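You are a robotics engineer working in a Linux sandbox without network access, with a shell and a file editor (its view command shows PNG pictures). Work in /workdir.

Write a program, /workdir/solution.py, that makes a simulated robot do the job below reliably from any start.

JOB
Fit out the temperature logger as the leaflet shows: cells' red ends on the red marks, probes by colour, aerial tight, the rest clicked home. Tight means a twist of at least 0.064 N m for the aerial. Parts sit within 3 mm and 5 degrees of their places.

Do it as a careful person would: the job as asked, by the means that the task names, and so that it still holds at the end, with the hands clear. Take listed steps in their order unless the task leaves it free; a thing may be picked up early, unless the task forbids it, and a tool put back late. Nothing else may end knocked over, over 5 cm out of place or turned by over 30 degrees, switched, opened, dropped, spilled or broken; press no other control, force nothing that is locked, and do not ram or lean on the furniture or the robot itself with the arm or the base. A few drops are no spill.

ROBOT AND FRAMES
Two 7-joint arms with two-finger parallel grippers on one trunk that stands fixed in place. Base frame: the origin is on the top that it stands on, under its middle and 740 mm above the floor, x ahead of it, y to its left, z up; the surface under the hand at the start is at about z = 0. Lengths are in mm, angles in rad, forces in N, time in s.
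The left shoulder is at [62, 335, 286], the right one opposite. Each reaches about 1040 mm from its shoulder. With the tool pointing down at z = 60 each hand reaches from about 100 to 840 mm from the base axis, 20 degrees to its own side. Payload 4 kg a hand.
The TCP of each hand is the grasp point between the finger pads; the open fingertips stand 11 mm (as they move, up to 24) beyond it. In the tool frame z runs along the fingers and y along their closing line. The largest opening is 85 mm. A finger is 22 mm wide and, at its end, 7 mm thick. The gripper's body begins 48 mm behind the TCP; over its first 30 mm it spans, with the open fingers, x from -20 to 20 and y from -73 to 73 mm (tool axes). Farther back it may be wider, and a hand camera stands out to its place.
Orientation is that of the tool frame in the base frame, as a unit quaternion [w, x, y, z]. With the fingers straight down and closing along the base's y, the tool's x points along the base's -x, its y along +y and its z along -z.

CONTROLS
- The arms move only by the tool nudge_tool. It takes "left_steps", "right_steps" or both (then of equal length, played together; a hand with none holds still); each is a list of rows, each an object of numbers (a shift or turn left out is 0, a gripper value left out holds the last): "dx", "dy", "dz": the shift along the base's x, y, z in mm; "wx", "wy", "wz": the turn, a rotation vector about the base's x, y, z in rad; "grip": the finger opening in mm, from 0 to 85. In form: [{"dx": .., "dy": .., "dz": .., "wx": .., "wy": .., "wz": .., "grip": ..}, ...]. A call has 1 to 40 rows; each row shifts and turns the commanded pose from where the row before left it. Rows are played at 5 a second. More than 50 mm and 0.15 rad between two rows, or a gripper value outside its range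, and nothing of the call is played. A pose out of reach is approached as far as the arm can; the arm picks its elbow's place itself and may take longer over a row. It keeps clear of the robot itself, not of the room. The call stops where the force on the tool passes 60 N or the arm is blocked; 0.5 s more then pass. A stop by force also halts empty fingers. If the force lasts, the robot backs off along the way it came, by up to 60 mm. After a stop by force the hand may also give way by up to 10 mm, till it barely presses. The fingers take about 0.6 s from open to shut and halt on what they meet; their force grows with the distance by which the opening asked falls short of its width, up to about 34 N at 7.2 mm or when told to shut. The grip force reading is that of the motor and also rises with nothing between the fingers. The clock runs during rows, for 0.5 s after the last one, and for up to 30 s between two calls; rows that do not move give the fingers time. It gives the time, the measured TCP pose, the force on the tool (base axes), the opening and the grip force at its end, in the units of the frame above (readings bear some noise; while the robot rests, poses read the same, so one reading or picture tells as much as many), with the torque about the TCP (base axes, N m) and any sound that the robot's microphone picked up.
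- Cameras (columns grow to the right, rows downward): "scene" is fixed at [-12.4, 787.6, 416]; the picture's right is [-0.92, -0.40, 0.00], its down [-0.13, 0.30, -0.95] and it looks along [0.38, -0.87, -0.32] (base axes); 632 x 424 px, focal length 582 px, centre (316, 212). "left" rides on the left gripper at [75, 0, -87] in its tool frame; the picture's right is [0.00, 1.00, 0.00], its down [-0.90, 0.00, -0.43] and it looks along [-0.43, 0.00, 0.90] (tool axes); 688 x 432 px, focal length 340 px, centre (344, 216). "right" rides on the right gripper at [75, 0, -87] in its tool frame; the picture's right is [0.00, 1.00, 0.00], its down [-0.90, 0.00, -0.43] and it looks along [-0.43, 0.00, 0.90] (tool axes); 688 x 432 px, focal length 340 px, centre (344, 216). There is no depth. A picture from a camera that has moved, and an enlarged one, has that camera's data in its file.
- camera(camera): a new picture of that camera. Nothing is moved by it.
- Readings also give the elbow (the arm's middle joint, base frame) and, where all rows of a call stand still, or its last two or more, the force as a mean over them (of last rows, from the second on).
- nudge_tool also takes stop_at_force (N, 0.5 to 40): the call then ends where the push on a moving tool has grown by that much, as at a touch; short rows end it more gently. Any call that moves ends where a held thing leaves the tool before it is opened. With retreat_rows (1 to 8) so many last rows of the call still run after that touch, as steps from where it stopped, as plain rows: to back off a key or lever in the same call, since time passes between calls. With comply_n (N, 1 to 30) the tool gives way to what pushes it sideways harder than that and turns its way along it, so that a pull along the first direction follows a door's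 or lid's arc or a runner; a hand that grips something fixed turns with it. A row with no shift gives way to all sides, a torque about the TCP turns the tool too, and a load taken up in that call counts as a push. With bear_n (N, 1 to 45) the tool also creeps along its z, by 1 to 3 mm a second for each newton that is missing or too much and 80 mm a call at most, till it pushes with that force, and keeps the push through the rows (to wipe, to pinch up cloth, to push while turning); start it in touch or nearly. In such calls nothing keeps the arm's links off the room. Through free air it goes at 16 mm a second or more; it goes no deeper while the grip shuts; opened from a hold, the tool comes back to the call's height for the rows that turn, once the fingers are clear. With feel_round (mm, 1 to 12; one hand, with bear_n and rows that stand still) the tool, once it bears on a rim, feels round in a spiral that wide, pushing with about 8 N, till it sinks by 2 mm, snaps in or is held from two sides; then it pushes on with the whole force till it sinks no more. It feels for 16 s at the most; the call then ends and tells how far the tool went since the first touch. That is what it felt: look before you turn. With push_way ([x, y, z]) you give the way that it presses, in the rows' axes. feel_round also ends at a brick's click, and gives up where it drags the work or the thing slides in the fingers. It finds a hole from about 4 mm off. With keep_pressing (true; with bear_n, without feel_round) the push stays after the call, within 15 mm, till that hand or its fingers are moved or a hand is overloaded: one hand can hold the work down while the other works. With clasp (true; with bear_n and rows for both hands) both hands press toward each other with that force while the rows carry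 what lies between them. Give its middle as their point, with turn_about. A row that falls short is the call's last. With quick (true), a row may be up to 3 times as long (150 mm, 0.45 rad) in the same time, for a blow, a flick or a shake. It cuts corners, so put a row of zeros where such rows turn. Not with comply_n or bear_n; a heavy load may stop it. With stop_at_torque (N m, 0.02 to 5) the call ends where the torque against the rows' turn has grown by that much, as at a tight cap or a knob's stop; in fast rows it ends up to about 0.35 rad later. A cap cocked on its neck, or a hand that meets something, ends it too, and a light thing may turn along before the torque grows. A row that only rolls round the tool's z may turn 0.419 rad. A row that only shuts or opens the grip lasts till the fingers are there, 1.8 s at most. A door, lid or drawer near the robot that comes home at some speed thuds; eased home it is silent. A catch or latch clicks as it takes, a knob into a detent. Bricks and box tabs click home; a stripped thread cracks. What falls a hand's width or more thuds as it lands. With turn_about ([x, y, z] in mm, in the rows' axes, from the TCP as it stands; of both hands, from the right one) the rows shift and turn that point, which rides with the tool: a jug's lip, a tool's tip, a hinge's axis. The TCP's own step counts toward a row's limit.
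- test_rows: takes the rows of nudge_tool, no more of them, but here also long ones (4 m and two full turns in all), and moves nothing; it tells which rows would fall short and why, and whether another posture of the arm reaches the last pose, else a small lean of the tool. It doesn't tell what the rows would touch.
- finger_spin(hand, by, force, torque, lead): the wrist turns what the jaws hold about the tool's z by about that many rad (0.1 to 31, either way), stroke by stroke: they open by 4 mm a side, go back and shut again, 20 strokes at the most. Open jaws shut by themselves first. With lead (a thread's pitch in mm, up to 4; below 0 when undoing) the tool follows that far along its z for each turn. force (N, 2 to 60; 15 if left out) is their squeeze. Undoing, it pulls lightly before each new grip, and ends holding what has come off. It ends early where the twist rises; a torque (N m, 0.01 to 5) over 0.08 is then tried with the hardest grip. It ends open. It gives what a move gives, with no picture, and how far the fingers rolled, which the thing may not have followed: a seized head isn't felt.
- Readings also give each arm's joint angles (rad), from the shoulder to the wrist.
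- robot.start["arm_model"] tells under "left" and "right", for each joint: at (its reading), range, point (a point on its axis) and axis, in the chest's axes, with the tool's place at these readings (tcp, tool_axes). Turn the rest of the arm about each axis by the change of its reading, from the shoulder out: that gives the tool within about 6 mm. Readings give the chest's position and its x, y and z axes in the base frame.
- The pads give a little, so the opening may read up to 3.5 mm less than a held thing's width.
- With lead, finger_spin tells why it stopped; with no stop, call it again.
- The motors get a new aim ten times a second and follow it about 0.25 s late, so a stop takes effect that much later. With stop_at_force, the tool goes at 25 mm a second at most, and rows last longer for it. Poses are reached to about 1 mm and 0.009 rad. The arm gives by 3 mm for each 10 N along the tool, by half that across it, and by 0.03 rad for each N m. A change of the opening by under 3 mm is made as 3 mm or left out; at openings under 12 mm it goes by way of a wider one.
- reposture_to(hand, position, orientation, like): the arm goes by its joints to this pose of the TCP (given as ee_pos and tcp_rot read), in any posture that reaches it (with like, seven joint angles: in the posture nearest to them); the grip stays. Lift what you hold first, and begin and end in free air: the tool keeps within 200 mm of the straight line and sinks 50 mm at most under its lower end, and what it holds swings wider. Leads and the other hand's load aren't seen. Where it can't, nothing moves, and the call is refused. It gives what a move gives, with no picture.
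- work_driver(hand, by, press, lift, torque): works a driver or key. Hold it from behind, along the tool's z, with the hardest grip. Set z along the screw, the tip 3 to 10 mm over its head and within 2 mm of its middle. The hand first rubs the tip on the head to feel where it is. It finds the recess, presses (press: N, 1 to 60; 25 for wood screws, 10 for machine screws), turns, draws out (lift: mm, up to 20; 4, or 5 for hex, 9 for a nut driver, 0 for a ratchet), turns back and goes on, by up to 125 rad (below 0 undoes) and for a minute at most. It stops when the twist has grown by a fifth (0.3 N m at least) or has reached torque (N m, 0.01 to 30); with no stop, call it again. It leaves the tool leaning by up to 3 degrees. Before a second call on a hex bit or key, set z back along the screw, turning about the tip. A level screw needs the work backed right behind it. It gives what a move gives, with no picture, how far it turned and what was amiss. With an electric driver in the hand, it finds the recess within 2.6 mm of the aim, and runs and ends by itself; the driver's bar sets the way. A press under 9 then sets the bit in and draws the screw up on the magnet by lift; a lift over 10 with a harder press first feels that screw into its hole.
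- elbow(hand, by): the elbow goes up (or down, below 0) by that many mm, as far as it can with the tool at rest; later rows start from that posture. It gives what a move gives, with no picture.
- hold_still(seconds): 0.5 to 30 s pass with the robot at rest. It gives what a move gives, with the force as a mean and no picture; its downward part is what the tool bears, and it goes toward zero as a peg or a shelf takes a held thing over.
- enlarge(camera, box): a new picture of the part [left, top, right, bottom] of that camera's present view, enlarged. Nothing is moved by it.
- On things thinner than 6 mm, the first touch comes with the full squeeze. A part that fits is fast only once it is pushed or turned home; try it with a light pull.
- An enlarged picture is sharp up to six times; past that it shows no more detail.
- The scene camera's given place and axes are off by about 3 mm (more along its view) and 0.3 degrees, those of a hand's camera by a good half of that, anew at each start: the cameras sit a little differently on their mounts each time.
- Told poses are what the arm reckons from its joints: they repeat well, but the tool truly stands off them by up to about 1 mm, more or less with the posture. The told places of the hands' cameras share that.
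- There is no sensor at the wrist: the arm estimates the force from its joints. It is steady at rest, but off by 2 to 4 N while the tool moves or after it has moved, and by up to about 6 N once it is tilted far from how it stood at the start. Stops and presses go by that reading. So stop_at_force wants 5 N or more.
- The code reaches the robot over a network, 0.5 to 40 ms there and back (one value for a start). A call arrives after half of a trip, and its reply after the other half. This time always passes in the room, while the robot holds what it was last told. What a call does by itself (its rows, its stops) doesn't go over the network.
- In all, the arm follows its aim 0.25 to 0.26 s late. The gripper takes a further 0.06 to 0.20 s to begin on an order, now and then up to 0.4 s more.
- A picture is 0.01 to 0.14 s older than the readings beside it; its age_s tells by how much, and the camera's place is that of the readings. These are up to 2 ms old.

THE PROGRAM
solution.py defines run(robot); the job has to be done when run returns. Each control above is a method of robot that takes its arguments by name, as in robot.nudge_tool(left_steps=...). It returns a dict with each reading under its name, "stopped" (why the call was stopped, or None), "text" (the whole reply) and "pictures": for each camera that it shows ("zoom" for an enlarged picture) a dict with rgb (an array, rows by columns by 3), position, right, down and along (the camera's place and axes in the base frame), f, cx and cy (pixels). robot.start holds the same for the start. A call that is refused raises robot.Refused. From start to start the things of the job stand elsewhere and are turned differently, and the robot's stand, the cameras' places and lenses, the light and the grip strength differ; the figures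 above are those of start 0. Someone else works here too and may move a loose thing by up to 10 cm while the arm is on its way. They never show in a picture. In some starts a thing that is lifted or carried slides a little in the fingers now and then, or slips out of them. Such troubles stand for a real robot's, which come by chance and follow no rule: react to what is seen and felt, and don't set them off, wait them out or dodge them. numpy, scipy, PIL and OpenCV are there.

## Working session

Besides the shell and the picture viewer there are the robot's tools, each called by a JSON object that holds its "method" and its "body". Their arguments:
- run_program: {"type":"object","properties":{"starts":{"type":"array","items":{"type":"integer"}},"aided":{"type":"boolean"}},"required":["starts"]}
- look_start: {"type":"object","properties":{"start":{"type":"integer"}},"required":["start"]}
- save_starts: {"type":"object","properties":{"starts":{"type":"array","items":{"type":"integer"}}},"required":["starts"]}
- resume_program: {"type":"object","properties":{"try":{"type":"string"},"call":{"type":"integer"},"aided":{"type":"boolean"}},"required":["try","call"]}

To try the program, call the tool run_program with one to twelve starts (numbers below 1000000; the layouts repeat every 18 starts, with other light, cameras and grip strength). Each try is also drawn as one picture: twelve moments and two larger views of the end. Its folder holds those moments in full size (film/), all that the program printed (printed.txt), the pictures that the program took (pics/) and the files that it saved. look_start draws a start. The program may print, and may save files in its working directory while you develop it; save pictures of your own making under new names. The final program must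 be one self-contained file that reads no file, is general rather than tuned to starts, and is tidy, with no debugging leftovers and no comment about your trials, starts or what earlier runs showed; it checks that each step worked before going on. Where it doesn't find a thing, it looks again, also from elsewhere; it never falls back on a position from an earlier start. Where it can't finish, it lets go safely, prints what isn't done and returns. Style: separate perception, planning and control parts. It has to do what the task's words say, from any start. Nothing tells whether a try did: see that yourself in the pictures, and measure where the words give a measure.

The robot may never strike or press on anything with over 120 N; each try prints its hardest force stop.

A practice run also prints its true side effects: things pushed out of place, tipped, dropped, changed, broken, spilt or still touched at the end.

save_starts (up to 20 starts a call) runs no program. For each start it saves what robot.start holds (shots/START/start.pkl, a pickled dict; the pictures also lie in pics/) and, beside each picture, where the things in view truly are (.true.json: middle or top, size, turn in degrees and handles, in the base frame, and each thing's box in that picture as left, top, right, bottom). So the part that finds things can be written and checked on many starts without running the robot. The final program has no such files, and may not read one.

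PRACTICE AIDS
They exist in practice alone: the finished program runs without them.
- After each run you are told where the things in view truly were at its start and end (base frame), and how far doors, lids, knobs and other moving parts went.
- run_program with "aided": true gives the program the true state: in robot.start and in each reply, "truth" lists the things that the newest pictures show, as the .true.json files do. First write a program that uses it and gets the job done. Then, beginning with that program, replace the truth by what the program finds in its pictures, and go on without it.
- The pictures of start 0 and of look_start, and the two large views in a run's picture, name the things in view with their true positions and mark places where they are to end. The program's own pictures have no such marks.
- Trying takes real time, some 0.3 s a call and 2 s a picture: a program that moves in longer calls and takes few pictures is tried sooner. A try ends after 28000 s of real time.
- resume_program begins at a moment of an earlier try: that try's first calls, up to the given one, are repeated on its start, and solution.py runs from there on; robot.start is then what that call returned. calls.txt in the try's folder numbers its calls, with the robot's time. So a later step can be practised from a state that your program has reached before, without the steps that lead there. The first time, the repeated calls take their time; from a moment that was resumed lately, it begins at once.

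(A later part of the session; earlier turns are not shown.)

```bash
cd /workdir && sed -n 311,600p src/c_perception.py; cat dev/drop.py dev/log.py dev/sum.sh dev/bad.sh dev/p2.py
```

```text
    def merit(self):
        return (self.support - 0.2) * self.length


def judge(kind, pose, views, others):
    total = judged = length = 0.0
    for view in views:
        outline = Outline(kind, pose, view, others)
        tolerance = 0.5 + 1 / view.scale(carry(pose, kind.centre))
        offsets, quality = outline.match(1.5 * tolerance)
        total += outline.spacing * (quality / (1 + (offsets / tolerance) ** 4)).max(1).sum()
        judged += outline.spacing * len(offsets)
        length += outline.length
    return Sighting(pose, total / max(judged, 2 * kind.radius), length)


def leeway(shifts, turns, axes=None):
    """The stiffness with which a fit is held to its first guess, from how far off that may be."""
    axes = np.kron(np.eye(2), np.eye(3) if axes is None else axes[:3, :3])
    return axes @ np.diag(np.concatenate([shifts, turns]) ** -2.0) @ axes.T


LOOSE = leeway((10, 10, 10), (0.3, 0.3, 0.3))
LEVEL = leeway((10, 10, 0.3), (0.001, 0.001, 0.1))
UPRIGHT = leeway((10, 10, 10), (0.001, 0.001, 0.1))
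MOUNTING = leeway((1.5, 1.5, 2), (0.003, 0.003, 0.003))


def consensus(rows, offsets, quality, stiffness, reach):
    """The change of pose that brings most outline points onto edges, by a random search."""
    random, step = np.random.default_rng(0), np.zeros(6)
    spread = np.linalg.inv(stiffness)
    every = np.s_[::1 + len(rows) // 250]
    for width in np.geomspace(reach / 4, reach / 10, 5):
        steps = random.multivariate_normal(step, spread, 200)
        misses = (steps @ rows[every].T)[..., None] - offsets[every]
        best = steps[np.argsort(-(quality[every] / (1 + (misses / width) ** 2)).max(2).sum(1))[:12]]
        step, spread = best.mean(0), 0.8 * np.cov(best.T) + 0.2 * spread
    return step


def refine(kind, guess, views, others, stiffness, reaches=(4, 2, 1), camera=None):
    """Fits a pose to the edges in the views. With a camera, its error of mounting is fitted too.

    Each view may also shift a little, since the arm knows its own place only so well.
    """
    pose, size = guess, 12 + 3 * len(views)
    for reach in reaches:
        pivot = carry(pose, kind.centre)
        columns = []
        for number, view in enumerate(views):
            outline = Outline(kind, pose, view, others)
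            points, outward, axes = outline.points, outline.outward, view.pose[:3, :3]
            rows = np.zeros((len(points), size))
            rows[:, :3], rows[:, 3:6] = outward, np.cross(points - pivot, outward)
            if view.camera is camera:
                rows[:, 6:9], rows[:, 9:12] = -outward @ axes, np.cross(outward, points - view.pose[:3, 3]) @ axes
            rows[:, 12 + 3 * number:15 + 3 * number] = outward
            columns.append((rows, *outline.match(reach), 0.2 + 0.4 / view.scale(points)[:, None]))
        rows, offsets, quality, noises = map(np.concatenate, zip(*columns))
        prior, drift, step = np.eye(size) / 0.3 ** 2, np.zeros(size), np.zeros(size)
        prior[:6, :6], prior[6:12, 6:12] = stiffness, MOUNTING
        drift[:6] = *(pivot - carry(guess, kind.centre)), *rotvec(pose @ inverse(guess))
        if camera:
            drift[6:12] = *camera.error[:3, 3], *rotvec(camera.error)
        elif reach > 2.5:
            near = leeway([reach / 2] * 3, [0.7 * reach / kind.radius] * 3)
            step[:6] = consensus(rows[:, :6], offsets, quality, stiffness + near, reach)
        for width in np.geomspace(reach if camera else min(reach, 1.2), reach / 8, 5):
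            misses = ((rows @ step)[:, None] - offsets) / np.maximum(width, noises)
            trust = (quality / noises / (1 + misses ** 2)) ** 2
            step = np.linalg.solve(rows.T * trust.sum(1) @ rows + prior,
                                   rows.T @ (trust * offsets).sum(1) - prior @ drift)
        pose = changed(pose[None], step[None, :6], kind.centre)[0]
        if camera:
            camera.error = camera.error @ frame(rot(step[9:12]), step[6:9])
    return pose


def fit(kind, guess, views, others, stiffness, reaches=(4, 2, 1)):
    return judge(kind, refine(kind, guess, views, others, stiffness, reaches), views, others)


def at_rest(kind, sighting, views, others):
    """The sighting of a part that lies level, if that fits the views about as well."""
    slant = kind.slant(sighting.pose)
    if kind.level is not None or slant > 0.25:
        return sighting
    rival = fit(kind, kind.levelled(sighting.pose), views, others, UPRIGHT, (2, 1))
    return rival if slant < 0.03 or rival.support > 0.93 * sighting.support else sighting


def lookalikes(kind, pose):
    """Poses that are easily taken for this one: turned about the main body, or shifted."""
    changes = [(0, 0, 0, *pose[:3, axis] * k * math.pi / 2)
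               for axis in ((0, 1, 2) if kind.level is None else (2,)) for k in (1, 2, 3)]
    if kind is LEAFLET:
        changes = [(*pose[:3, 0] * slide, 0, 0, 0) for slide in (-140, -70, 70, 140)]
    elif kind.level is None:
        changes += [(0, 0, dz, 0, 0, 0) for dz in (-4, 4, 8)]
        changes.append((0, 0, 0, *rotvec(rot_between(pose[:3, :3] @ kind.underside(pose), -Z))))
    return changed(np.array([pose] * len(changes)), np.array(changes), kind.solids[0].centre)


def plausibility(kind, pose, others):
    """One for a thing at rest, less for one that leans, and zero for one inside another of its kind."""
    core = carry(pose, kind.centre + 0.7 * (kind.cloud - kind.centre))
    overlap = sum(kind.holds(carry(inverse(other.pose), core)).mean() for other in others if other.kind is kind)
    return ramp(overlap, 0.3, 0.05) * (1 - 0.15 * ramp(kind.slant(pose), 0.1, 0.25))


def locate(kind, views, others, low, high, hints=()):
    """The sighting of a kind of thing that the views bear out best, or None."""
    def fitted(pose):
        return fit(kind, pose, views, others, LOOSE if kind.level is None else LEVEL, reaches)

    def worth(sighting):
        colour_score = max(search.score(sighting.pose[None])[0], 0)
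        return max(sighting.merit, 0) * colour_score ** 0.25 * plausibility(kind, sighting.pose, others)

    search = Search(kind, views, others)
    reaches = (50, 15, 3, 1) if kind is LEAFLET else (max(7, kind.radius / 7), 3, 1)
    groups = [search.guesses(key, place) for key in kind.keys for place in search.peaks(key, low, high)]
    if not groups and not len(hints):
        return None
    poses = [*search.best(sum(groups, list(hints)), 4), *(search.best(group, 1)[0] for group in groups)]
    poses = [*search.distinct(np.array(poses), 10), *(hints if len(hints) == 1 else ())]
    best = max(map(fitted, poses), key=worth)
    for _ in range(3):
        poses = lookalikes(kind, best.pose)
        scores = search.score(poses) / max(search.score(best.pose[None])[0], 1)
        rivals = [poses[i] for i in np.argsort(-scores)[:13 if kind.level is None else 3] if scores[i] > 0.5]
        rival = max(map(fitted, rivals), key=worth, default=best)
        if worth(rival) < 1.01 * worth(best) + 1e-9:
            break
        best = rival
    return at_rest(kind, best, views, others)


@functools.cache
def assembly(parts):
    """The case with some parts in their seats, as one kind of thing."""
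    added = [Solid(solid.colour, carry(part.seat, solid.corners)) for part in parts for solid in part.kind.solids]
    return Kind(CASE.solids + added, CASE.keys, CASE.proof, level=CASE.level)


class Scene:
    """What is known about the things on the table."""

    LOW, HIGH = np.array([40.0, -620, 5]), np.array([660.0, 680, 85])

    def __init__(self):
        self.stand = Thing("stand", STAND, np.eye(4))
        self.case, self.leaflet = Thing("case", CASE), Thing("leaflet", LEAFLET)
        self.boards = [Thing("probe board", PROBE_BOARD), Thing("battery board", BATTERY_BOARD)]
        self.parts = job_parts()
        self.phantoms = []

    def known(self, *without):
        things = [self.stand, self.case, self.leaflet, *self.boards, *self.parts]
        return [thing for thing in things if thing.pose is not None and thing not in without]

    def obstacles(self, *without):
        """The things that are known, and the wall, which stands a little way behind the leaflet."""
        return self.known(*without) + [Thing("wall", WALL, flat(self.leaflet.pose[0, 3] + 115, 0, 0))]

    def loose(self):
        """The parts that are not yet in the case, and the boards; the easiest to see come first."""
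        things = [part for part in self.parts if not part.fast] + self.boards
        return sorted(things, key=lambda thing: DARK in thing.kind.keys[0])

    def seat(self, part):
        return self.case.pose @ part.seat

    def misfit(self, part):
        """How far a part is from its seat: sideways, upward, and turned."""
        seat = part.kind.nearest_twin(self.seat(part), part.pose)
        offset = part.middle - carry(seat, part.kind.centre)
        return math.hypot(*offset[:2]), offset[2], turn_between(seat, part.pose)

    def place(self, thing, pose):
        """Notes a thing's pose; what is fast in the case goes with the case."""
        thing.pose = thing.kind.unrolled(pose)
        for part in self.parts if thing is self.case else ():
            if part.fast:
                part.pose = self.seat(part)

    def lose(self, thing):
        """Forgets a thing's pose, and keeps where it was."""
        if thing.pose is not None:
            thing.last_place, thing.pose = thing.middle, None
        thing.doubtful, thing.fast, thing.fitted = True, False, False

    def accept(self, thing, sighting, proof):
        found = sighting is not None and sighting.support > proof * thing.kind.proof
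        if found:
            self.place(thing, sighting.pose)
            thing.doubtful &= sighting.support < 1.2 * thing.kind.proof
        return found

    def find(self, thing, views, centre=None, spread=None, proof=1.0):
        """Searches the views for a thing, everywhere or round a place, and tells whether it is there."""
        low, high = self.LOW, self.HIGH
        if centre is not None:
            low, high = np.append(centre[:2] - spread, low[2]), np.append(centre[:2] + spread, high[2])
        kind, riders, hints = thing.kind, (), [] if thing.pose is None else [thing.pose]
        if thing is self.case:
            riders = tuple(part for part in self.parts if part.fast)
            kind = assembly(riders)
        elif thing is self.leaflet:
            hints = [flat(x, y, 0, math.radians(yaw)) for x in range(400, 760, 25)
                     for y in range(-400, 401, 50) for yaw in range(-130, -49, 8)]
        phantoms = [phantom for phantom in self.phantoms if phantom.kind is kind]
        sighting = locate(kind, views, self.known(thing, *riders) + phantoms, low, high, hints)
        note("find", thing, sighting and sighting.pose, sighting and sighting.support, bool(sighting and sighting.support > proof * kind.proof), views)  # DEV
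        return self.accept(thing, sighting, proof)

    def track(self, thing, views, stiffness=None, proof=1.0):
        """Follows a thing that has moved a few millimetres at the most, and tells whether it is there."""
        kind, others = thing.kind, self.known(thing)
        if stiffness is None:
            sighting = fit(kind, thing.pose, views, others, LOOSE if kind.level is None else LEVEL)
            sighting = at_rest(kind, sighting, views, others)
        else:
            sighting = fit(kind, thing.pose, views, others, stiffness)
        note("track", thing, sighting.pose, sighting.support, sighting.support > proof * kind.proof, views)  # DEV
        return self.accept(thing, sighting, proof)

    def regauge(self, held, views):
        """Measures a part in the fingers, and tells whether it is to be seen there.

        One camera can hardly tell its distance or its turn about the pads, so these are taken to
        be as they were, unless the picture is much better explained by a slip.
        """
        kind, tool, others = held.kind, views[0].tool, self.known()
        sight = unit(held.middle - views[0].pose[:3, 3])
        axes = np.transpose([np.cross(tool[:3, 1], sight), tool[:3, 1], sight])
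        firm, *sunk = (fit(kind, shifted(held.pose, -Z * drop), views, others,
                           leeway((1, 1, 0.05), (0.002,) * 3, axes), (2.5, 1)) for drop in (0, 3, 6, 9, 12))
        slid = max(sunk, key=lambda sighting: sighting.support)
        best = slid if slid.support > 1.15 * firm.support + 0.03 else firm
        swung = fit(kind, best.pose, views, others, leeway((6, 1, 3), (0.002, 0.1, 0.002), axes), (8, 3, 1))
        best = swung if swung.support > 1.35 * best.support + 0.04 else best
        note("in hand", held, tool, firm, slid if best is firm else best, best is not firm, views)  # DEV
        if best.support > 0.6 * kind.proof:
            held.pose = best.pose
        return best.support > 0.6 * kind.proof

    def showing(self, thing, views):
        """The views that show most of a thing, if it is where it is thought to be."""
        points = carry(thing.pose, thing.kind.cloud[::1 + len(thing.kind.cloud) // 60])
        shown = []
        for view in views:
            eye = view.pose[:3, 3]
            free = first_met(view.hand + self.known(thing), eye, points)[0] > np.linalg.norm(points - eye, axis=1) - 3
            if (free & view.contains(view.project(points), 3)).mean() > 0.7:
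                shown.append(view)
        return shown

    def review(self, views, *without):
        """Checks the loose things that the views show, and forgets those that are no longer there."""
        for thing in self.loose():
            if thing.pose is not None and thing not in without:
                shown = self.showing(thing, views)
                if len(shown) > 1 and not (self.track(thing, shown) or self.find(thing, shown, thing.middle, 60)):
                    self.lose(thing)

    def calibrate(self, camera, views):
        """Learns a camera's error of mounting from views of the case, and tells whether that worked."""
        others = self.known(self.case)
        pose = refine(CASE, self.case.pose, views, others, LEVEL, (5, 3, 2, 1, 1), camera)
        support = judge(CASE, pose, views, others).support
        note("calibrate", self.case, pose, support, camera.error[:3, 3], views)  # DEV
        if support > CASE.proof:
            self.place(self.case, pose)
        else:
            camera.error = np.eye(4)
        return support > CASE.proof
# ---- practice only: lets parts go at random moments of the carry
_DROP = dict(plan=None, seen=0, last=None)
_play = Arm.play
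def _dplay(self, rows, **options):
    D = _DROP
    if D["plan"] is None:
        D["rng"] = rng = np.random.default_rng(int(self.first_view.rgb.sum()))
        names = [rng.choice(["first cell", "second cell"]), rng.choice(["cover", "display", "memory stick"]), "aerial", *rng.choice(["purple probe", "green probe", "yellow probe", "red probe"], 1, replace=False)]
        D["plan"] = {str(n): rng.choice(["lift", "across", "across", "across"]) for n in names}
    if self.load and not options and self.load.part.name in D["plan"]:
        name = self.load.part.name; when = D["plan"][name]
        tot = np.array([[r.get(k, 0) for k in ("dx", "dy", "dz")] for r in rows]).sum(0)
        if when == "lift" and abs(tot[2] - 22) < 0.1 or when == "across" and math.hypot(*tot[:2]) > 80:
            k = int(D["rng"].integers(0, min(38, len(rows)) - 3)) if when == "across" else 1
            rows = [dict(r) for r in rows]
            rows[k]["grip"] = float(self.load.width + 5); rows[k + 2]["grip"] = 0.0
            del D["plan"][name]
            note("DROP", name, when, k, len(rows), self.pose[:3, 3], tot)
            try:
                return _play(self, rows, **options)
            finally:
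                _call(self.link, name)
    return _play(self, rows, **options)
def _call(link, name):
    for k in range(2):
        r = link.robot.camera(camera="scene"); heard("camera", {"camera": "scene"}, r)
        note("LIES", name, [(t["centre"], t.get("tilt")) for t in r["truth"] if t["name"] == _NAMES.get(name, name)], link.readings["left_ee_pos"], link.readings["right_ee_pos"])
        if k == 0: r = link.robot.hold_still(seconds=4); heard("hold_still", {}, r)
Arm.play = _dplay

# ---- development logging (not in the final build)
import pickle, time as _time
np.set_printoptions(precision=1, suppress=True, linewidth=200)
_D = dict(n=0, t=0, truth={}, calls=0, log=open("log.txt", "w"), saves=0)
def _f(v):
    if isinstance(v, Thing): return v.name
    if isinstance(v, Move):
        l = lambda T: round(math.degrees(angle_between(-Z, T[:3, 2])))
        return f"{v.side} w{v.width} cost {v.cost:.2f} ({v.pick.cost:.2f},{v.put.cost:.2f}) lean {l(v.pick.tool)},{l(v.put.tool)} gaps {v.pick.gap},{v.put.gap} to {v.goal[:3,3]}"
    if isinstance(v, np.ndarray) and v.shape == (4, 4): return f"{v[:3,3]}r{np.degrees(rotvec(v))}"
    if isinstance(v, (float, np.floating)): return f"{v:.2f}"
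    if isinstance(v, list) and v and isinstance(v[0], View): return f"<{len(v)}v>"
    return str(v)[:260]
def _save(tag, thing, pose, views):
    _D["saves"] += 1
    ims = []
    for v in views[:3]:
        im = (255 * (v.rgb / 255.) ** 0.7).astype(np.uint8)
        if pose is not None:
            o = Outline(thing.kind, pose, v, [])
            for uv in v.project(o.points): cv2.circle(im, tuple((uv * 16).round().astype(int)), 14, (0, 255, 0), -1, cv2.LINE_AA, 4)
        ims.append(im)
    cv2.imwrite(f"o{_D['saves']:03d}_{tag}_{thing.name.replace(' ', '_')}.jpg", np.hstack(ims)[..., ::-1])
    return _D["saves"]
_NAMES = {"first cell": "lithium cell", "second cell": "lithium cell", "cover": "battery cover", "display": "display module", "case": "logger case", "leaflet": "logger leaflet"}
def _err(thing, pose):
    c = _D["truth"].get(_NAMES.get(thing.name, thing.name))
    if not c or pose is None: return ""
    m = carry(pose, thing.kind.centre) if thing.kind.level is None else pose[:3, 3]
    t = min(c, key=lambda t: np.linalg.norm(m - t["centre"]))
    return f"ERR{m - t['centre']}" if thing.kind.level is None else f"ERR{(m - t['centre'])[:2]}"
def note(tag, *v):
    extra = ""
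    if tag in ("find", "track", "calibrate"):
        extra = _err(v[0], v[1]); extra += f" #{_save(tag, v[0], v[1], v[-1])}"
        v = (v[0], None if v[1] is None else carry(v[1], v[0].kind.centre), None if v[1] is None else f"tilt{math.degrees(angle_between(Z, v[1][:3,2])):.0f}", *v[2:])
    if tag == "in hand":
        held, tool, firm, slid, took, views = v; k = held.kind; was = inverse(tool) @ held.pose
        def d(sg):
            a = inverse(tool) @ sg.pose
            return f"{carry(a, k.centre) - carry(was, k.centre)} ry{np.degrees(rotvec(a @ inverse(was)))[1]:.1f} {sg.support:.2f} {_err(held, sg.pose)}"
        best = slid if took else firm
        extra = f"#{_save('hand', held, best.pose, views)}"
        v = (held, "firm", d(firm), "slid", d(slid), "SLID" if took else "")
    line = f"[{_D['calls']} {_D['t']:.0f}s] {tag} " + " ".join(map(_f, v)) + " " + extra
    print(line, file=_D["log"], flush=True)
    if tag in ("short", "no way"): print(line[:200])
def heard(name, arguments, reply):
    _D["calls"] += 1; _D["t"] = reply.get("time_s", _D["t"])
    if "pictures" in reply and name in ("camera", "enlarge"):
        seen = {}
        for t in reply.get("truth", []): seen.setdefault(t["name"], []).append(t)
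        _D["truth"].update(seen)
    if name == "test_rows":
        if "short" in reply["text"]: note("test_rows", reply["text"])
    elif reply.get("heard") or (reply.get("stopped") and "stop_at_force" not in arguments) or "feel_round" in arguments:
        note("reply", name, reply.get("heard"), reply.get("stopped"), {k: v for k, v in reply.items() if not k.startswith(("left_", "right_", "left j", "right j", "chest", "truth", "pictures", "text", "time_s", "stopped", "heard", "stops so"))})
_print = print
def print(*a, **k):
    _print(*a, **k)
    if "file" not in k: _print(f"[{_D['calls']}]", *a, file=_D["log"], flush=True)
_trace = open("trace.txt", "w"); _events = open("events.pkl", "wb")
_heard = heard
def heard(name, arguments, reply):
    _heard(name, arguments, reply)
    side = next((s for s in ("left", "right") if f"{s}_steps" in arguments), arguments.get("hand") or arguments.get("camera"))
    rows = arguments.get(f"{side}_steps", [])
    tot = np.array([[r.get(k, 0) for k in ("dx", "dy", "dz")] for r in rows]).sum(0) if rows else ""
    grip = [r["grip"] for r in rows if "grip" in r]
    opts = {k: v for k, v in arguments.items() if not k.endswith("_steps") and k not in ("hand", "camera", "like", "orientation")}
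    g = lambda k: reply.get(f"{side}_{k}")
    _print(_D["calls"], f"{_D['t']:.1f}", name, side, len(rows) or "", tot, grip or "", opts or "", *(() if name in ("test_rows", "camera", "enlarge") else ("->", g("ee_pos"), "F", g("contact_force"), "T", g("wrist_torque"), "gap", g("finger_gap"), reply.get("heard") or "", str(reply.get("stopped") or "")[:90])), file=_trace, flush=True)
_view_init = View.__init__
def _vi(self, *a):
    _view_init(self, *a); self.call = _D["calls"]; self.gap = a[3]
View.__init__ = _vi
def _dump(what, scene, thing, views, **k):
    things = [scene.case, scene.leaflet, *scene.boards, *scene.parts]
    pickle.dump(dict(what=what, n=_D["saves"] + 1, name=thing.name, k=k, truth=dict(_D["truth"]),
        held=(thing.pose if what == 'regauge' else None), things={t.name: (t.pose, t.fast, t.fitted) for t in things},
        views=[dict(call=v.call, told=v.told, focal=v.focal, centre=v.centre, tool=v.tool, held=[(t.name, t.pose) for t in v.hand[1:]], gap=v.gap, cast=v.camera.cast, error=v.camera.error) for v in views]), _events); _events.flush()
def _wrap(name):
    old = getattr(Scene, name)
    def new(self, thing, views, *a, **k):
        _dump(name, self, thing, views, a=a, kw=k); return old(self, thing, views, *a, **k)
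    setattr(Scene, name, new)
for _n in ("find", "track", "regauge"):
    if hasattr(Scene, _n): _wrap(_n)
#!/bin/bash
# one line per move with anything unusual
for d in runs/$1_start*; do python3 - $d <<'PY'
import sys,re
d=sys.argv[1]; out=[]; cur=None
LIM={'cell':9.5,'cover':22,'display':9.5,'stick':8.5,'aerial':6,'probe':8.5}
for l in open(d+'/log.txt'):
    m=re.match(r'\[(\d+)[^\]]*\] (.*)',l)
    if not m: continue
    n,t=m.groups(); nums=lambda s:[float(x) for x in re.search(r'\[(.*?)\]',s).group(1).split()]
    if t.startswith('move'):
        cur=re.match(r'move (.*?) (left|right)',t).group(1); lean=re.search(r'lean (\S+)',t).group(1); cost=float(re.search(r'cost (\S+)',t).group(1))
        tag=f"{cur}({lean})"
        if cost>3: out.append(f"{n}:{tag} cost{cost}")
    elif t.startswith('touch'):
        v=nums(t)
        if v[2]>LIM[cur.split()[-1]]: out.append(f"{n}:{tag} touch{v[2]}")
    elif t.startswith('felt'): out.append(f"{n}:felt{nums(t)} clicks{t.split()[-1]}")
    elif t.startswith('pushed') and t.split()[-1]=='0': out.append(f"{n}:{tag} noclick{nums(t)[2]}")
    elif t.startswith('in hand') and 'SLID' in t: out.append(f"{n}:{tag} SLID")
    elif t.startswith('pressed'): out.append(f"{n}:{t[:50]}")
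    elif t.startswith('spin'): out.append('spin'+('T' if 'twist' in t else '-')+'/'.join(t.split()[-3:-1]))
    elif t.startswith('Setback') or t.startswith('Not fit'): out.append(f"{n}:{t[:70]}")
    elif t.startswith(('short','no way')): out.append(f"{n}:{t[:18]}")
    elif t.startswith(('find','track')) and ' False ' in t and int(n)>90: out.append(f"{n}:miss {t.split('[')[0]}{re.search(r'(\S+) False',t).group(1)}")
    elif t.startswith('misfit') and t.split()[-1]=='True':
        a,b,c=map(float,t.split()[-4:-1])
        if a>1.5 or abs(b)>1.8 or c>0.04: out.append(f"{n}:{t}")
    elif t.startswith('reply') and re.search('thud|crack|overload|blocked',t): out.append(f"{n}:{t[:90]}")
print(d.split('start')[1],'; '.join(out))
PY
done
#!/bin/bash
# lists finds that were refused or wrong
for d in runs/$1_start*; do python3 - $d <<'PY'
import sys,re
d=sys.argv[1]
for l in open(d+'/log.txt'):
    if ' find ' in l or ' track ' in l or 'Setback' in l or 'calibrate' in l:
        m=re.search(r'ERR\[(.*?)\]',l); e=max(abs(float(x)) for x in m.group(1).split()) if m else 0
        if 'False' in l or e>7 or 'Setback' in l: print(d.split('start')[1],l.strip()[:130])
PY
done
exec(open('dev/common.py').read())
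import json
POSES={n:pickle.load(open(f'dev/cache/{n}.pkl','rb')) for n in KINDS}
def layout(s):
    T=get(runs()[s])[1]
    fixed=[Thing('stand',STAND,np.eye(4))]
    t=T['logger case']; case=Thing('case',CASE,flat(*t['centre'][:2],CASE_HEIGHT,math.radians(t['yaw']))); fixed.append(case)
    for n,k in (('logger leaflet',LEAFLET),('probe board',PROBE_BOARD),('battery board',BATTERY_BOARD)):
        if n in T: fixed.append(Thing(n,k,flat(*T[n]['centre'][:2],0,math.radians(T[n]['yaw']))))
    parts=job_parts()
    for p,n in zip(parts,['lithium cell','lithium cell2','battery cover','display module','memory stick','aerial','purple probe','green probe','yellow probe','red probe']):
        if 'probe' in n: p.pose=flat(*T[n]['centre'][:2],26)
        elif n=='aerial': p.pose=flat(*T[n]['centre'][:2],10)
        elif s in POSES[n]:
            p.pose=p.kind.levelled(POSES[n][s])
            if np.linalg.norm(p.middle-T[n]['centre'])>4: print('  (bad pose',n,')')
    return case,fixed,[p for p in parts if p.pose is not None]
planners=[Planner(h,AM[h],np.array([0,0,285.8])) for h in ('left','right')]
def lean(T): return math.degrees(angle_between(-Z,T[:3,2]))
def simulate(case,fixed,parts,only=None):
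    for p in parts:
        for k in range(4):
            seat=case.pose@p.seat
            if only and p.name not in only: p.pose=seat; break
            t0=time.time()
            m=next_move(planners,Relief(fixed+[q for q in parts if q is not p]),p,seat)
            if m is None: print('  ',p.name,'NO MOVE','%.1fs'%(time.time()-t0)); p.pose=seat; break
            G=inverse(p.pose)@m.pick.tool; tip=carry(G,Z*tip_reach(m.width))
            if m.cost>1.5 or m.goal is not seat or time.time()-t0>5 or len(sys.argv)==2:
                print('  ',p.name,m.side,'seat' if m.goal is seat else 'PARK %s'%m.goal[:3,3].round(),'w',m.width,'cost %.2f pick %.2f put %.2f'%(m.cost,m.pick.cost,m.put.cost),'lean %d %d'%(lean(m.pick.tool),lean(m.put.tool)),'tip',tip.round(1),'gaps',m.pick.gap,m.put.gap,'%.1fs'%(time.time()-t0))
            p.pose=m.goal
            if m.goal is seat: break
if __name__=='__main__':
  for s in starts():
    print(s,flush=True); simulate(*layout(s))
```

```bash
cd /workdir && sed -n 462,484p runs/023_start93/trace.txt | cut -c1-260; grep -nE "^\[(4[5-9][0-9])" runs/023_start93/log.txt | cut -c1-220 | head -50
```

```text
462 709.2 enlarge right    {'box': [197, 165, 493, 351]}
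463 709.2 test_rows right 7 [ 83.3 117.3  -0.7]  
464 711.1 nudge_tool right 7 [ 83.3 117.3  -0.7] [85.0]  -> [457.4, -262.4, 189.1] F [0.6, -1.0, 0.4] T [0.11, 0.02, 0.17] gap 85.1  
465 711.1 enlarge right    {'box': [297, 0, 664, 231]}
466 711.1 test_rows right 19 [-83.7 -49.  -53. ]  
467 725.4 nudge_tool right 38 [-83.7 -49.  -49.3] [29.0]  -> [374.6, -312.1, 139.6] F [-0.3, 0.0, -0.1] T [0.0, -0.08, -0.02] gap 28.9  
468 726.5 nudge_tool right 3 [-0.9  0.7 -3.5]   -> [373.7, -312.2, 136.0] F [0.6, 0.4, 1.1] T [-0.15, 0.04, 0.08] gap 28.9  
469 726.5 enlarge right    {'box': [190, 107, 503, 304]}
470 727.8 nudge_tool right 3 [0.1 1.4 0.1]   -> [373.5, -310.5, 135.9] F [0.6, 0.3, 0.9] T [-0.1, -0.05, 0.04] gap 28.9  
471 735.1 nudge_tool right 34 [  0.3  -0.3 -82. ]  {'stop_at_force': 7.0} -> [373.7, -310.5, 53.3] F [0.7, -0.1, -0.1] T [-0.14, 0.17, 0.15] gap 28.9  
472 736.0 nudge_tool right 2 [ 0.1 -0.3 -1.4]  {'stop_at_force': 7.0} -> [373.8, -310.5, 52.2] F [0.3, 1.2, 1.5] T [-0.33, 0.11, 0.15] gap 28.9  
473 737.3 nudge_tool right 3 [0 0 0] [0.0]  -> [373.8, -310.6, 52.0] F [0.5, 0.9, 1.0] T [-0.28, 0.13, 0.11] gap 14.4  
474 739.0 nudge_tool right 6 [ 0.  0. 22.]   -> [373.7, -310.3, 74.1] F [-0.5, -0.1, 0.0] T [-0.18, -0.07, -0.04] gap 14.4  
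475 739.0 test_rows right 17 [-151.5  396.7   30. ]  
476 740.5 nudge_tool right 4 [ 0.   0.  33.7]   -> [373.9, -311.2, 107.5] F [1.2, -0.5, -0.1] T [-0.08, 0.18, 0.06] gap 14.4  
477 746.8 nudge_tool right 32 [-151.7  397.6    0.3] [22.0, 0.0]  -> [222.7, 79.6, 107.6] F [0.5, -0.8, -0.9] T [0.03, 0.09, 0.03] gap 0.0  stopped in row 30 (right hand): the held thing left the tool; the commanded pose is now th
478 746.8 camera scene    
479 751.3 hold_still None     -> None F None T None gap None  
480 751.3 camera scene    
481 751.3 test_rows right 19 [  97.3 -599.6  272.4]  
482 759.6 nudge_tool right 38 [  97.3 -599.6  272.4] [85.0]  -> [319.6, -521.5, 381.0] F [-0.3, 1.7, -0.2] T [-0.33, 0.05, -0.05] gap 85.1  
483 759.6 test_rows left 22 [-226.2 -406.4 -128.3]  
484 765.0 nudge_tool left 22 [-226.2 -406.4 -128.3] [85.0]  -> [94.2, 114.5, 252.6] F [1.8, -2.0, -0.2] T [0.19, 0.38, 0.06] gap 85.1  
160:[454 695s] track case [278.3  11.1  29.7] tilt0 0.65 True <3v> ERR[-1.6 -1.2] #90
161:[454 695s] track memory stick [275.9  40.8  49.5] tilt0 0.63 True <3v> ERR[-0.1 -0.2  1.5] #91
162:[454 695s] misfit memory stick 0.41 0.37 0.02 True 
163:[465 711s] find aerial [ 373.7 -311.5   55.4] tilt0 0.73 True <3v> ERR[ 0.7 -0.5  2.4] #92
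164:[465 711s] track purple probe [ 419.9 -269.4   57.7] tilt0 0.52 True <3v> ERR[ 0.9 -0.4  2.7] #93
165:[465 711s] track yellow probe [ 428.  -306.7   57.9] tilt0 0.52 True <3v> ERR[ 1.  -0.7  2.9] #94
166:[465 711s] track red probe [ 411.8 -232.2   57.7] tilt0 0.56 True <2v> ERR[ 0.8 -0.2  2.7] #95
167:[465 711s] track probe board [ 359.1 -263.3   14.5] tilt0 0.47 True <3v> ERR[ 0.1 -0.3] #96
168:[465 711s] misfit aerial 425.77 -28.19 0.00 False 
169:[465 711s] move aerial right w17 cost 2.49 (0.00,0.00) lean 0,0 gaps 29,29 to [222.2  86.4  41.1] 
170:[469 726s] track aerial [ 373.8 -310.8   55.4] tilt0 0.78 True <1v> ERR[0.8 0.2 2.4] #97
171:[472 736s] pick at aerial [ 0.   0.3 -0.3]r[-0.2  0.1  0. ] [0.3, 1.2, 1.5] 
172:[473 737s] gripped 14.40 17 
173:[476 740s] DROP aerial across 16 32 [ 373.9 -311.2  107.5] [-151.7  397.6    0.3] 
174:[477 747s] reply nudge_tool None stopped in row 30 (right hand): the held thing left the tool; the commanded pose is now the measured one {} 
175:[478 747s] LIES aerial [([216.0, 49.0, 43.0], 94)] [319.9, 521.0, 381.3] [222.7, 79.6, 107.6] 
176:[480 751s] LIES aerial [([111.0, 258.0, 7.0], 94)] [319.9, 521.0, 381.3] [222.7, 79.6, 107.6] 
177:[480] Setback: the aerial slipped out of the fingers.
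178:[491 770s] find aerial [121.5 261.9  23.7] tilt90 0.47 True <3v> ERR[10.5  3.9 16.7] #98
```

```bash
cd /workdir && ls runs/023_start93 | grep -v "^o" ; ls runs/023_start93/film; cat runs/023_start93/printed.txt | cut -c1-200 | tail -30
```

```text
calls.txt
events.pkl
film
film.png
log.txt
pics
printed.txt
solution.py
trace.txt
00_0s.png
01_32s.png
02_87s.png
03_154s.png
04_228s.png
05_273s.png
06_381s.png
07_480s.png
08_602s.png
09_747s.png
10_880s.png
11_928s.png
Setback: the first cell slipped out of the fingers.
Setback: the display slipped out of the fingers.
Setback: the aerial slipped out of the fingers.
Setback: there is no room to take hold of the aerial.
Setback: there is no room to take hold of the aerial.
Setback: there is no room to take hold of the aerial.
Setback: there is no room to take hold of the aerial.
Setback: there is no room to take hold of the aerial.
Setback: there is no room to take hold of the aerial.
Setback: there is no room to take hold of the aerial.
Setback: there is no room to take hold of the aerial.
Setback: there is no room to take hold of the aerial.
Setback: there is no room to take hold of the aerial.
Setback: there is no room to take hold of the aerial.
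Not fitted: aerial, purple probe, green probe, yellow probe, red probe.
```

```bash
cd /workdir && for d in runs/022_start* runs/023_start*; do echo "== $d"; grep -E "DROP|LIES|thud" $d/log.txt | cut -c1-150; done; grep -l thud runs/*/log.txt | head
```

```text
== runs/022_start87
== runs/023_start90
[122 220s] DROP first cell across 17 30 [340.6 308.7  99.5] [ -41.8 -320.4   -0. ] 
[124 227s] LIES first cell [([310.0, 102.0, 49.0], 22), ([263.0, 113.0, 13.0], 12)] [298.4, -12.1, 99.7] [320.7, -519.4, 380.4] 
[126 231s] LIES first cell [([310.0, 102.0, 49.0], 22), ([263.0, 113.0, 13.0], 12)] [298.4, -12.1, 99.7] [320.7, -519.4, 380.4] 
[338 537s] DROP memory stick across 15 23 [ 365.3 -213.5  139.6] [  98.7 -246.5   -0.5] 
[339 542s] reply nudge_tool thud None {} 
[340 542s] LIES memory stick [([441.0, -406.0, 23.0], 180)] [319.8, 519.7, 379.6] [464.3, -460.7, 139.0] 
[342 547s] LIES memory stick [([441.0, -406.0, 23.0], 180)] [319.8, 519.7, 379.6] [464.3, -460.7, 139.0] 
[547 832s] DROP aerial across 4 18 [ 350.6 -303.2  100.8] [ 27.8 220.2   0.5] 
[549 836s] LIES aerial [([384.0, -103.0, 54.0], 32)] [319.8, 520.0, 380.7] [376.1, -86.3, 100.3] 
[551 840s] LIES aerial [([386.0, -103.0, 55.0], 33)] [319.8, 520.0, 380.7] [376.1, -86.3, 100.3] 
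[826 1379s] DROP red probe lift 1 6 [ 413.6 -239.4   54.6] [ 0.  0. 22.] 
[828 1380s] LIES red probe [([411.0, -240.0, 62.0], 0)] [319.6, 519.0, 378.8] [413.7, -239.5, 77.3] 
[830 1385s] LIES red probe [([411.0, -240.0, 62.0], 0)] [319.6, 519.0, 378.8] [413.7, -239.5, 77.3] 
== runs/023_start91
[141 253s] DROP second cell lift 1 6 [234.7 529.   32.1] [ 0.  0. 22.] 
[143 255s] LIES second cell [([232.0, 519.0, 13.0], 40), ([229.0, 120.0, 49.0], 63)] [234.7, 529.2, 54.6] [318.5, -519.1, 379.1] 
[145 259s] LIES second cell [([232.0, 519.0, 13.0], 40), ([229.0, 120.0, 49.0], 63)] [234.7, 529.2, 54.6] [318.5, -519.1, 379.1] 
[223 375s] DROP cover across 6 26 [337.2 423.4 102.8] [-117.8 -329.4    0.8] 
[225 381s] LIES cover [([286.0, 335.0, 34.0], 90)] [219.5, 94.0, 103.0] [318.5, -519.2, 379.1] 
[227 386s] LIES cover [([286.0, 335.0, 34.0], 90)] [219.5, 94.0, 103.0] [318.5, -519.2, 379.1] 
== runs/023_start92
[161 283s] DROP second cell across 13 24 [243.7 416.3 109.1] [ -20.9 -257.2    0.3] 
[163 288s] LIES second cell [([189.0, 202.0, 13.0], 149), ([167.0, 135.0, 49.0], 0)] [222.4, 158.5, 109.3] [320.7, -520.3, 380.1] 
[165 292s] LIES second cell [([189.0, 202.0, 13.0], 149), ([167.0, 135.0, 49.0], 0)] [222.4, 158.5, 109.3] [320.7, -520.3, 380.1] 
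[293 520s] DROP cover across 15 22 [330.6 414.3 107. ] [-135.5 -267.7    0.4] 
[295 524s] LIES cover [([221.0, 277.0, 34.0], 102)] [194.3, 146.9, 107.1] [319.6, -520.5, 380.6] 
[297 529s] LIES cover [([221.0, 277.0, 34.0], 102)] [194.3, 146.9, 107.1] [319.6, -520.5, 380.6] 
== runs/023_start93
[132 234s] DROP first cell across 14 18 [339.5 290.8 101.8] [ -18.1 -242.6    0.2] 
[134 239s] LIES first cell [([312.0, 56.0, 61.0], 51), ([317.0, 195.0, 23.0], 11)] [321.6, 48.0, 101.6] [319.3, -520.2, 380.4] 
[136 243s] LIES first cell [([312.0, 56.0, 61.0], 51), ([317.0, 195.0, 23.0], 11)] [321.6, 48.0, 101.6] [319.3, -520.2, 380.4] 
[312 474s] DROP display across 19 23 [ 273.6 -172.1  146.1] [ 128.9 -285.4   -0.8] 
[313 480s] reply nudge_tool thud None {} 
[314 480s] LIES display [([436.0, -520.0, 17.0], 90)] [320.8, 519.1, 381.5] [403.1, -458.8, 145.0] 
[316 484s] LIES display [([436.0, -520.0, 17.0], 90)] [320.8, 519.1, 381.5] [403.1, -458.8, 145.0] 
[476 740s] DROP aerial across 16 32 [ 373.9 -311.2  107.5] [-151.7  397.6    0.3] 
[478 747s] LIES aerial [([216.0, 49.0, 43.0], 94)] [319.9, 521.0, 381.3] [222.7, 79.6, 107.6] 
[480 751s] LIES aerial [([111.0, 258.0, 7.0], 94)] [319.9, 521.0, 381.3] [222.7, 79.6, 107.6] 
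== runs/023_start94
[161 286s] DROP first cell lift 1 6 [335.1 394.9  31.2] [ 0.  0. 22.] 
[163 288s] LIES first cell [([334.0, 391.0, 13.0], 47), ([334.0, 296.0, 23.0], 0)] [335.0, 394.4, 53.9] [320.0, -519.8, 380.3] 
[165 292s] LIES first cell [([334.0, 391.0, 13.0], 47), ([334.0, 296.0, 23.0], 0)] [335.0, 394.4, 53.9] [320.0, -519.8, 380.3] 
[281 445s] DROP cover across 7 22 [418.6 300.9 101.8] [-135.3 -262.6    1.8] 
[283 450s] LIES cover [([355.0, 182.0, 23.0], 6)] [283.2, 39.0, 103.8] [320.0, -519.9, 380.3] 
[285 454s] LIES cover [([355.0, 182.0, 23.0], 6)] [283.2, 39.0, 103.8] [320.0, -519.9, 380.3] 
[512 808s] DROP aerial lift 1 6 [ 367.1 -321.3   50. ] [ 0.  0. 22.] 
[514 810s] LIES aerial [([368.0, -323.0, 59.0], 2)] [318.9, 520.9, 378.8] [366.6, -321.7, 71.4] 
[516 814s] LIES aerial [([368.0, -323.0, 58.0], 2)] [318.9, 520.9, 378.8] [366.6, -321.7, 71.4] 
[583 1014s] DROP purple probe across 8 22 [ 423.2 -296.3  142.3] [-121.5  240.5   -0.2] 
[585 1019s] LIES purple probe [([374.0, -110.0, 8.0], 90)] [318.8, 521.0, 378.8] [302.2, -55.8, 141.7] 
[587 1024s] LIES purple probe [([374.0, -110.0, 8.0], 90)] [318.8, 521.0, 378.8] [302.2, -55.8, 141.7] 
== runs/023_start95
[101 190s] DROP first cell across 5 26 [269.6 348.7 100.3] [  75.8 -247.9    1.2] 
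[103 195s] LIES first cell [([280.0, 276.0, 23.0], 23), ([312.0, 244.0, 23.0], 0)] [346.5, 101.0, 102.2] [320.1, -520.5, 380.1] 
[105 200s] LIES first cell [([280.0, 276.0, 23.0], 23), ([312.0, 244.0, 23.0], 0)] [346.5, 101.0, 102.2] [320.1, -520.5, 380.1] 
[253 432s] DROP cover across 4 20 [365.9 315.4 104.4] [ -16.  -246.     0.6] 
[255 437s] LIES cover [([418.0, 259.0, 21.0], 17)] [349.3, 69.4, 105.7] [320.1, -520.5, 380.1] 
[257 441s] LIES cover [([418.0, 259.0, 21.0], 17)] [349.3, 69.4, 105.7] [320.1, -520.5, 380.1] 
[498 846s] DROP aerial across 11 30 [ 303.1 -260.6  102.7] [-53.6 404.    0.4] 
[500 850s] LIES aerial [([270.0, -76.0, 26.0], 65)] [267.2, 6.5, 101.9] [319.2, -519.4, 379.9] 
[502 855s] LIES aerial [([270.0, -76.0, 26.0], 65)] [267.2, 6.5, 101.9] [319.2, -519.4, 379.9] 
[661 1181s] DROP green probe across 10 18 [ 350.6 -151.2  109.8] [-91.1 203.2  -0.1] 
[663 1185s] LIES green probe [([283.0, 28.0, 44.0], 90)] [320.3, 520.8, 380.2] [259.5, 52.0, 109.5] 
[665 1190s] LIES green probe [([283.0, 28.0, 44.0], 90)] [320.3, 520.8, 380.2] [259.5, 52.0, 109.5] 
runs/023_start90/log.txt
runs/023_start93/log.txtgrep: runs/022_start87/log.txt: No such file or directory
```

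View /workdir/runs/023_start95/film.png

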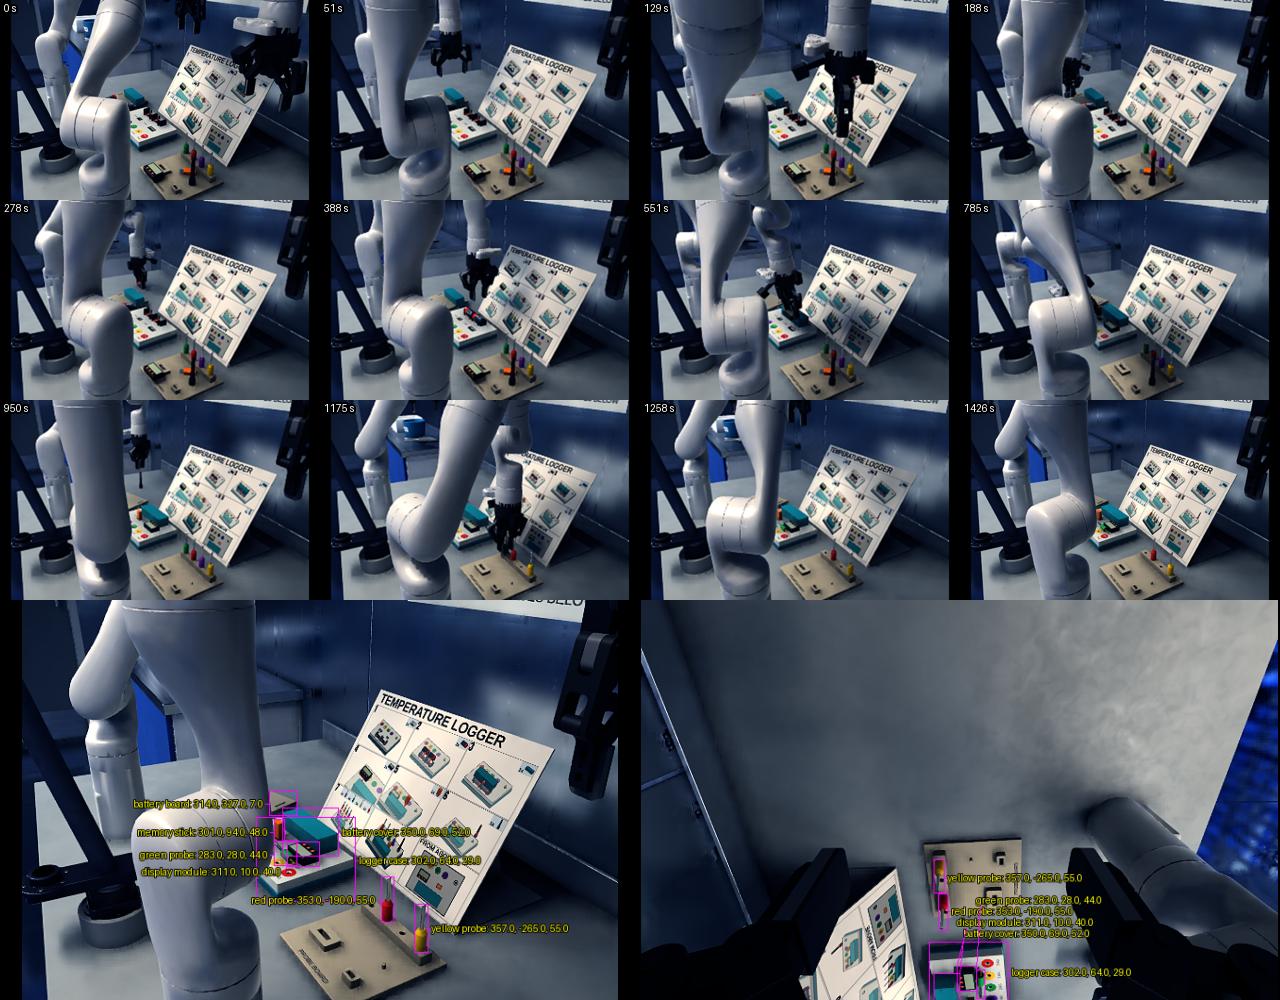

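```bash
cd /workdir && grep -E "test_rows|no way|Setback" runs/023_start95/log.txt | cut -c1-420 | head -40; grep -c "no way" runs/02[13]_*/log.txt runs/019_*/log.txt
```

```text
[105] Setback: the first cell slipped out of the fingers.
[257] Setback: the cover slipped out of the fingers.
[370 585s] test_rows right hand would fall short: row 6 (row 6: joint 3, 7 at its end (1 is at the shoulder); short by 10.0 mm and 0.017 rad; another posture of the arm reaches the last pose) 
[370 585s] no way right True [ 366.  -291.7  123.1]r[  0. 180.   0.] [-2.159, -0.202, -2.473, 2.417, -0.23, 0.578, 3.011] 
[370] [370 585s] no way right True [ 366.  -291.7  123.1]r[  0. 180.   0.] [-2.159, -0.202, -2.473, 2.417, -0.23, 0.578, 3.011] 
[383] Setback: the memory stick is no longer where it was.
[403] Setback: the memory stick is no longer where it was.
[440 735s] test_rows right hand would fall short: row 16, 17, 18, 19, 20, 21, 22, 23 (row 16: joint 1, 6 at its end (1 is at the shoulder); short by 4.0 mm and 0.087 rad; another posture of the arm reaches the last pose) 
[440 735s] no way right True [ 415.2 -424.9   55. ]r[-131.6  -55.   -70.4] [-2.409, -0.749, -1.737, 2.19, -0.901, 1.028, 0.145] 
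[440] [440 735s] no way right True [ 415.2 -424.9   55. ]r[-131.6  -55.   -70.4] [-2.409, -0.749, -1.737, 2.19, -0.901, 1.028, 0.145] 
[502] Setback: the aerial slipped out of the fingers.
[665] Setback: the green probe slipped out of the fingers.
[670 1193s] test_rows right hand would fall short: row 8, 9 (row 8: the arm would meet the other arm; short by 25.0 mm and 0.0 rad; no clear posture reaches the last pose from here; it does with the tool turned by [0.192, 0.192, 0.0] rad about the base axes) 
[670 1193s] no way right True [259.5 198.  253. ]r[127.3 127.3   0. ] [0.808, 0.232, -0.682, 1.838, 0.164, 1.122, 0.023] 
[670] [670 1193s] no way right True [259.5 198.  253. ]r[127.3 127.3   0. ] [0.808, 0.232, -0.682, 1.838, 0.164, 1.122, 0.023] 
[673 1201s] test_rows right hand would fall short: row 23, 24, 25, 26 (row 23: the arm would meet the other arm; short by 13.0 mm and 0.087 rad; no clear posture reaches the last pose from here; it does with the tool turned by [0.192, 0.192, 0.0] rad about the base axes) 
[673 1201s] no way right True [259.5 198.  253. ]r[127.3 127.3   0. ] [0.243, 0.082, 0.017, 1.538, -0.002, 1.52, -1.798] 
[673] [673 1201s] no way right True [259.5 198.  253. ]r[127.3 127.3   0. ] [0.243, 0.082, 0.017, 1.538, -0.002, 1.52, -1.798] 
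[676 1210s] test_rows right hand would fall short: row 3, 4, 5, 6, 7, 8 (row 3: the arm would meet the other arm; short by 7.0 mm and 0.0 rad; no clear posture reaches the last pose from here; it does with the tool turned by [0.192, 0.192, 0.0] rad about the base axes) 
[676 1210s] no way right True [259.5 198.  253. ]r[127.3 127.3   0. ] [0.941, 0.614, -0.024, 0.764, 0.019, 1.763, 0.614] 
[676] [676 1210s] no way right True [259.5 198.  253. ]r[127.3 127.3   0. ] [0.941, 0.614, -0.024, 0.764, 0.019, 1.763, 0.614] 
[676] Setback: the right arm has no way to its goal.
[680 1212s] test_rows right hand would fall short: row 7, 8, 9 (row 7: the arm would meet the other arm; short by 13.0 mm and 0.0 rad; no clear posture reaches the last pose from here; it does with the tool turned by [0.07, 0.244, 0.0] rad about the base axes) 
[680 1212s] no way right True [186.5 178.4 253. ]r[ 90.  155.9   0. ] [0.813, 0.576, -0.155, 1.25, 0.086, 1.321, 1.127] 
[680] [680 1212s] no way right True [186.5 178.4 253. ]r[ 90.  155.9   0. ] [0.813, 0.576, -0.155, 1.25, 0.086, 1.321, 1.127] 
[683 1223s] test_rows right hand would fall short: row 29, 30 (row 29: the arm would meet the other arm; short by 15.0 mm and 0.105 rad; no clear posture reaches the last pose from here; it does with the tool turned by [0.07, 0.244, 0.0] rad about the base axes) 
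[683 1223s] no way right True [186.5 178.4 253. ]r[ 90.  155.9   0. ] [0.288, 0.08, 0.065, 1.543, -0.003, 1.517, -1.792] 
[683] [683 1223s] no way right True [186.5 178.4 253. ]r[ 90.  155.9   0. ] [0.288, 0.08, 0.065, 1.543, -0.003, 1.517, -1.792] 
[686 1234s] test_rows right hand would fall short: row 4, 5, 6, 7, 8, 9, 10 (row 4: the arm would meet the other arm; short by 22.0 mm and 0.0 rad; no clear posture reaches the last pose from here; it does with the tool turned by [0.07, 0.262, 0.0] rad about the base axes) 
[686 1234s] no way right True [186.5 178.4 253. ]r[ 90.  155.9   0. ] [0.946, 0.585, 0.024, 0.817, -0.016, 1.742, 1.164] 
[686] [686 1234s] no way right True [186.5 178.4 253. ]r[ 90.  155.9   0. ] [0.946, 0.585, 0.024, 0.817, -0.016, 1.742, 1.164] 
[686] Setback: the right arm has no way to its goal.
[687 1234s] test_rows right hand would fall short: row 5, 6, 7, 8, 9, 10 (row 5: the arm would meet the other arm; short by 15.0 mm and 0.087 rad; no clear posture reaches the last pose from here; it does with the tool turned by [0.0, 0.262, 0.0] rad about the base axes) 
[687 1234s] no way right True [293.7 181.2 253. ]r[  0. 180.   0.] [0.946, 0.585, 0.024, 0.817, -0.016, 1.742, 1.164] 
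[687] [687 1234s] no way right True [293.7 181.2 253. ]r[  0. 180.   0.] [0.946, 0.585, 0.024, 0.817, -0.016, 1.742, 1.164] 
[690 1244s] test_rows right hand would fall short: row 18, 19, 20 (row 18: the arm would meet the other arm; short by 12.0 mm and 0.122 rad; no clear posture reaches the last pose from here; it does with the tool turned by [0.0, 0.262, 0.0] rad about the base axes) 
[690 1244s] no way right True [293.7 181.2 253. ]r[  0. 180.   0.] [0.318, 0.079, 0.101, 1.543, -0.009, 1.518, -1.787] 
[690] [690 1244s] no way right True [293.7 181.2 253. ]r[  0. 180.   0.] [0.318, 0.079, 0.101, 1.543, -0.009, 1.518, -1.787] 
[693 1258s] test_rows right hand would fall short: row 4, 5, 6, 7 (row 4: the arm would meet the other arm; short by 25.0 mm and 0.0 rad; no clear posture reaches the last pose from here; it does with the tool turned by [0.0, 0.262, 0.0] rad about the base axes) 
[693 1258s] no way right True [293.7 181.2 253. ]r[  0. 180.   0.] [0.918, 0.592, -0.054, 0.808, 0.035, 1.745, 2.187] 
runs/021_start82/log.txt:0
runs/021_start83/log.txt:0
runs/021_start84/log.txt:0
runs/021_start86/log.txt:2
runs/021_start87/log.txt:72
runs/021_start89/log.txt:0
runs/023_start90/log.txt:2
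runs/023_start91/log.txt:2
runs/023_start92/log.txt:0
runs/023_start93/log.txt:0
runs/023_start94/log.txt:2
runs/023_start95/log.txt:25
runs/019_start73/log.txt:10
runs/019_start74/log.txt:2
runs/019_start75/log.txt:0
runs/019_start76/log.txt:0
runs/019_start78/log.txt:2
runs/019_start79/log.txt:2
runs/019_start80/log.txt:0
runs/019_start81/log.txt:0
runs/019_start85/log.txt:2
```

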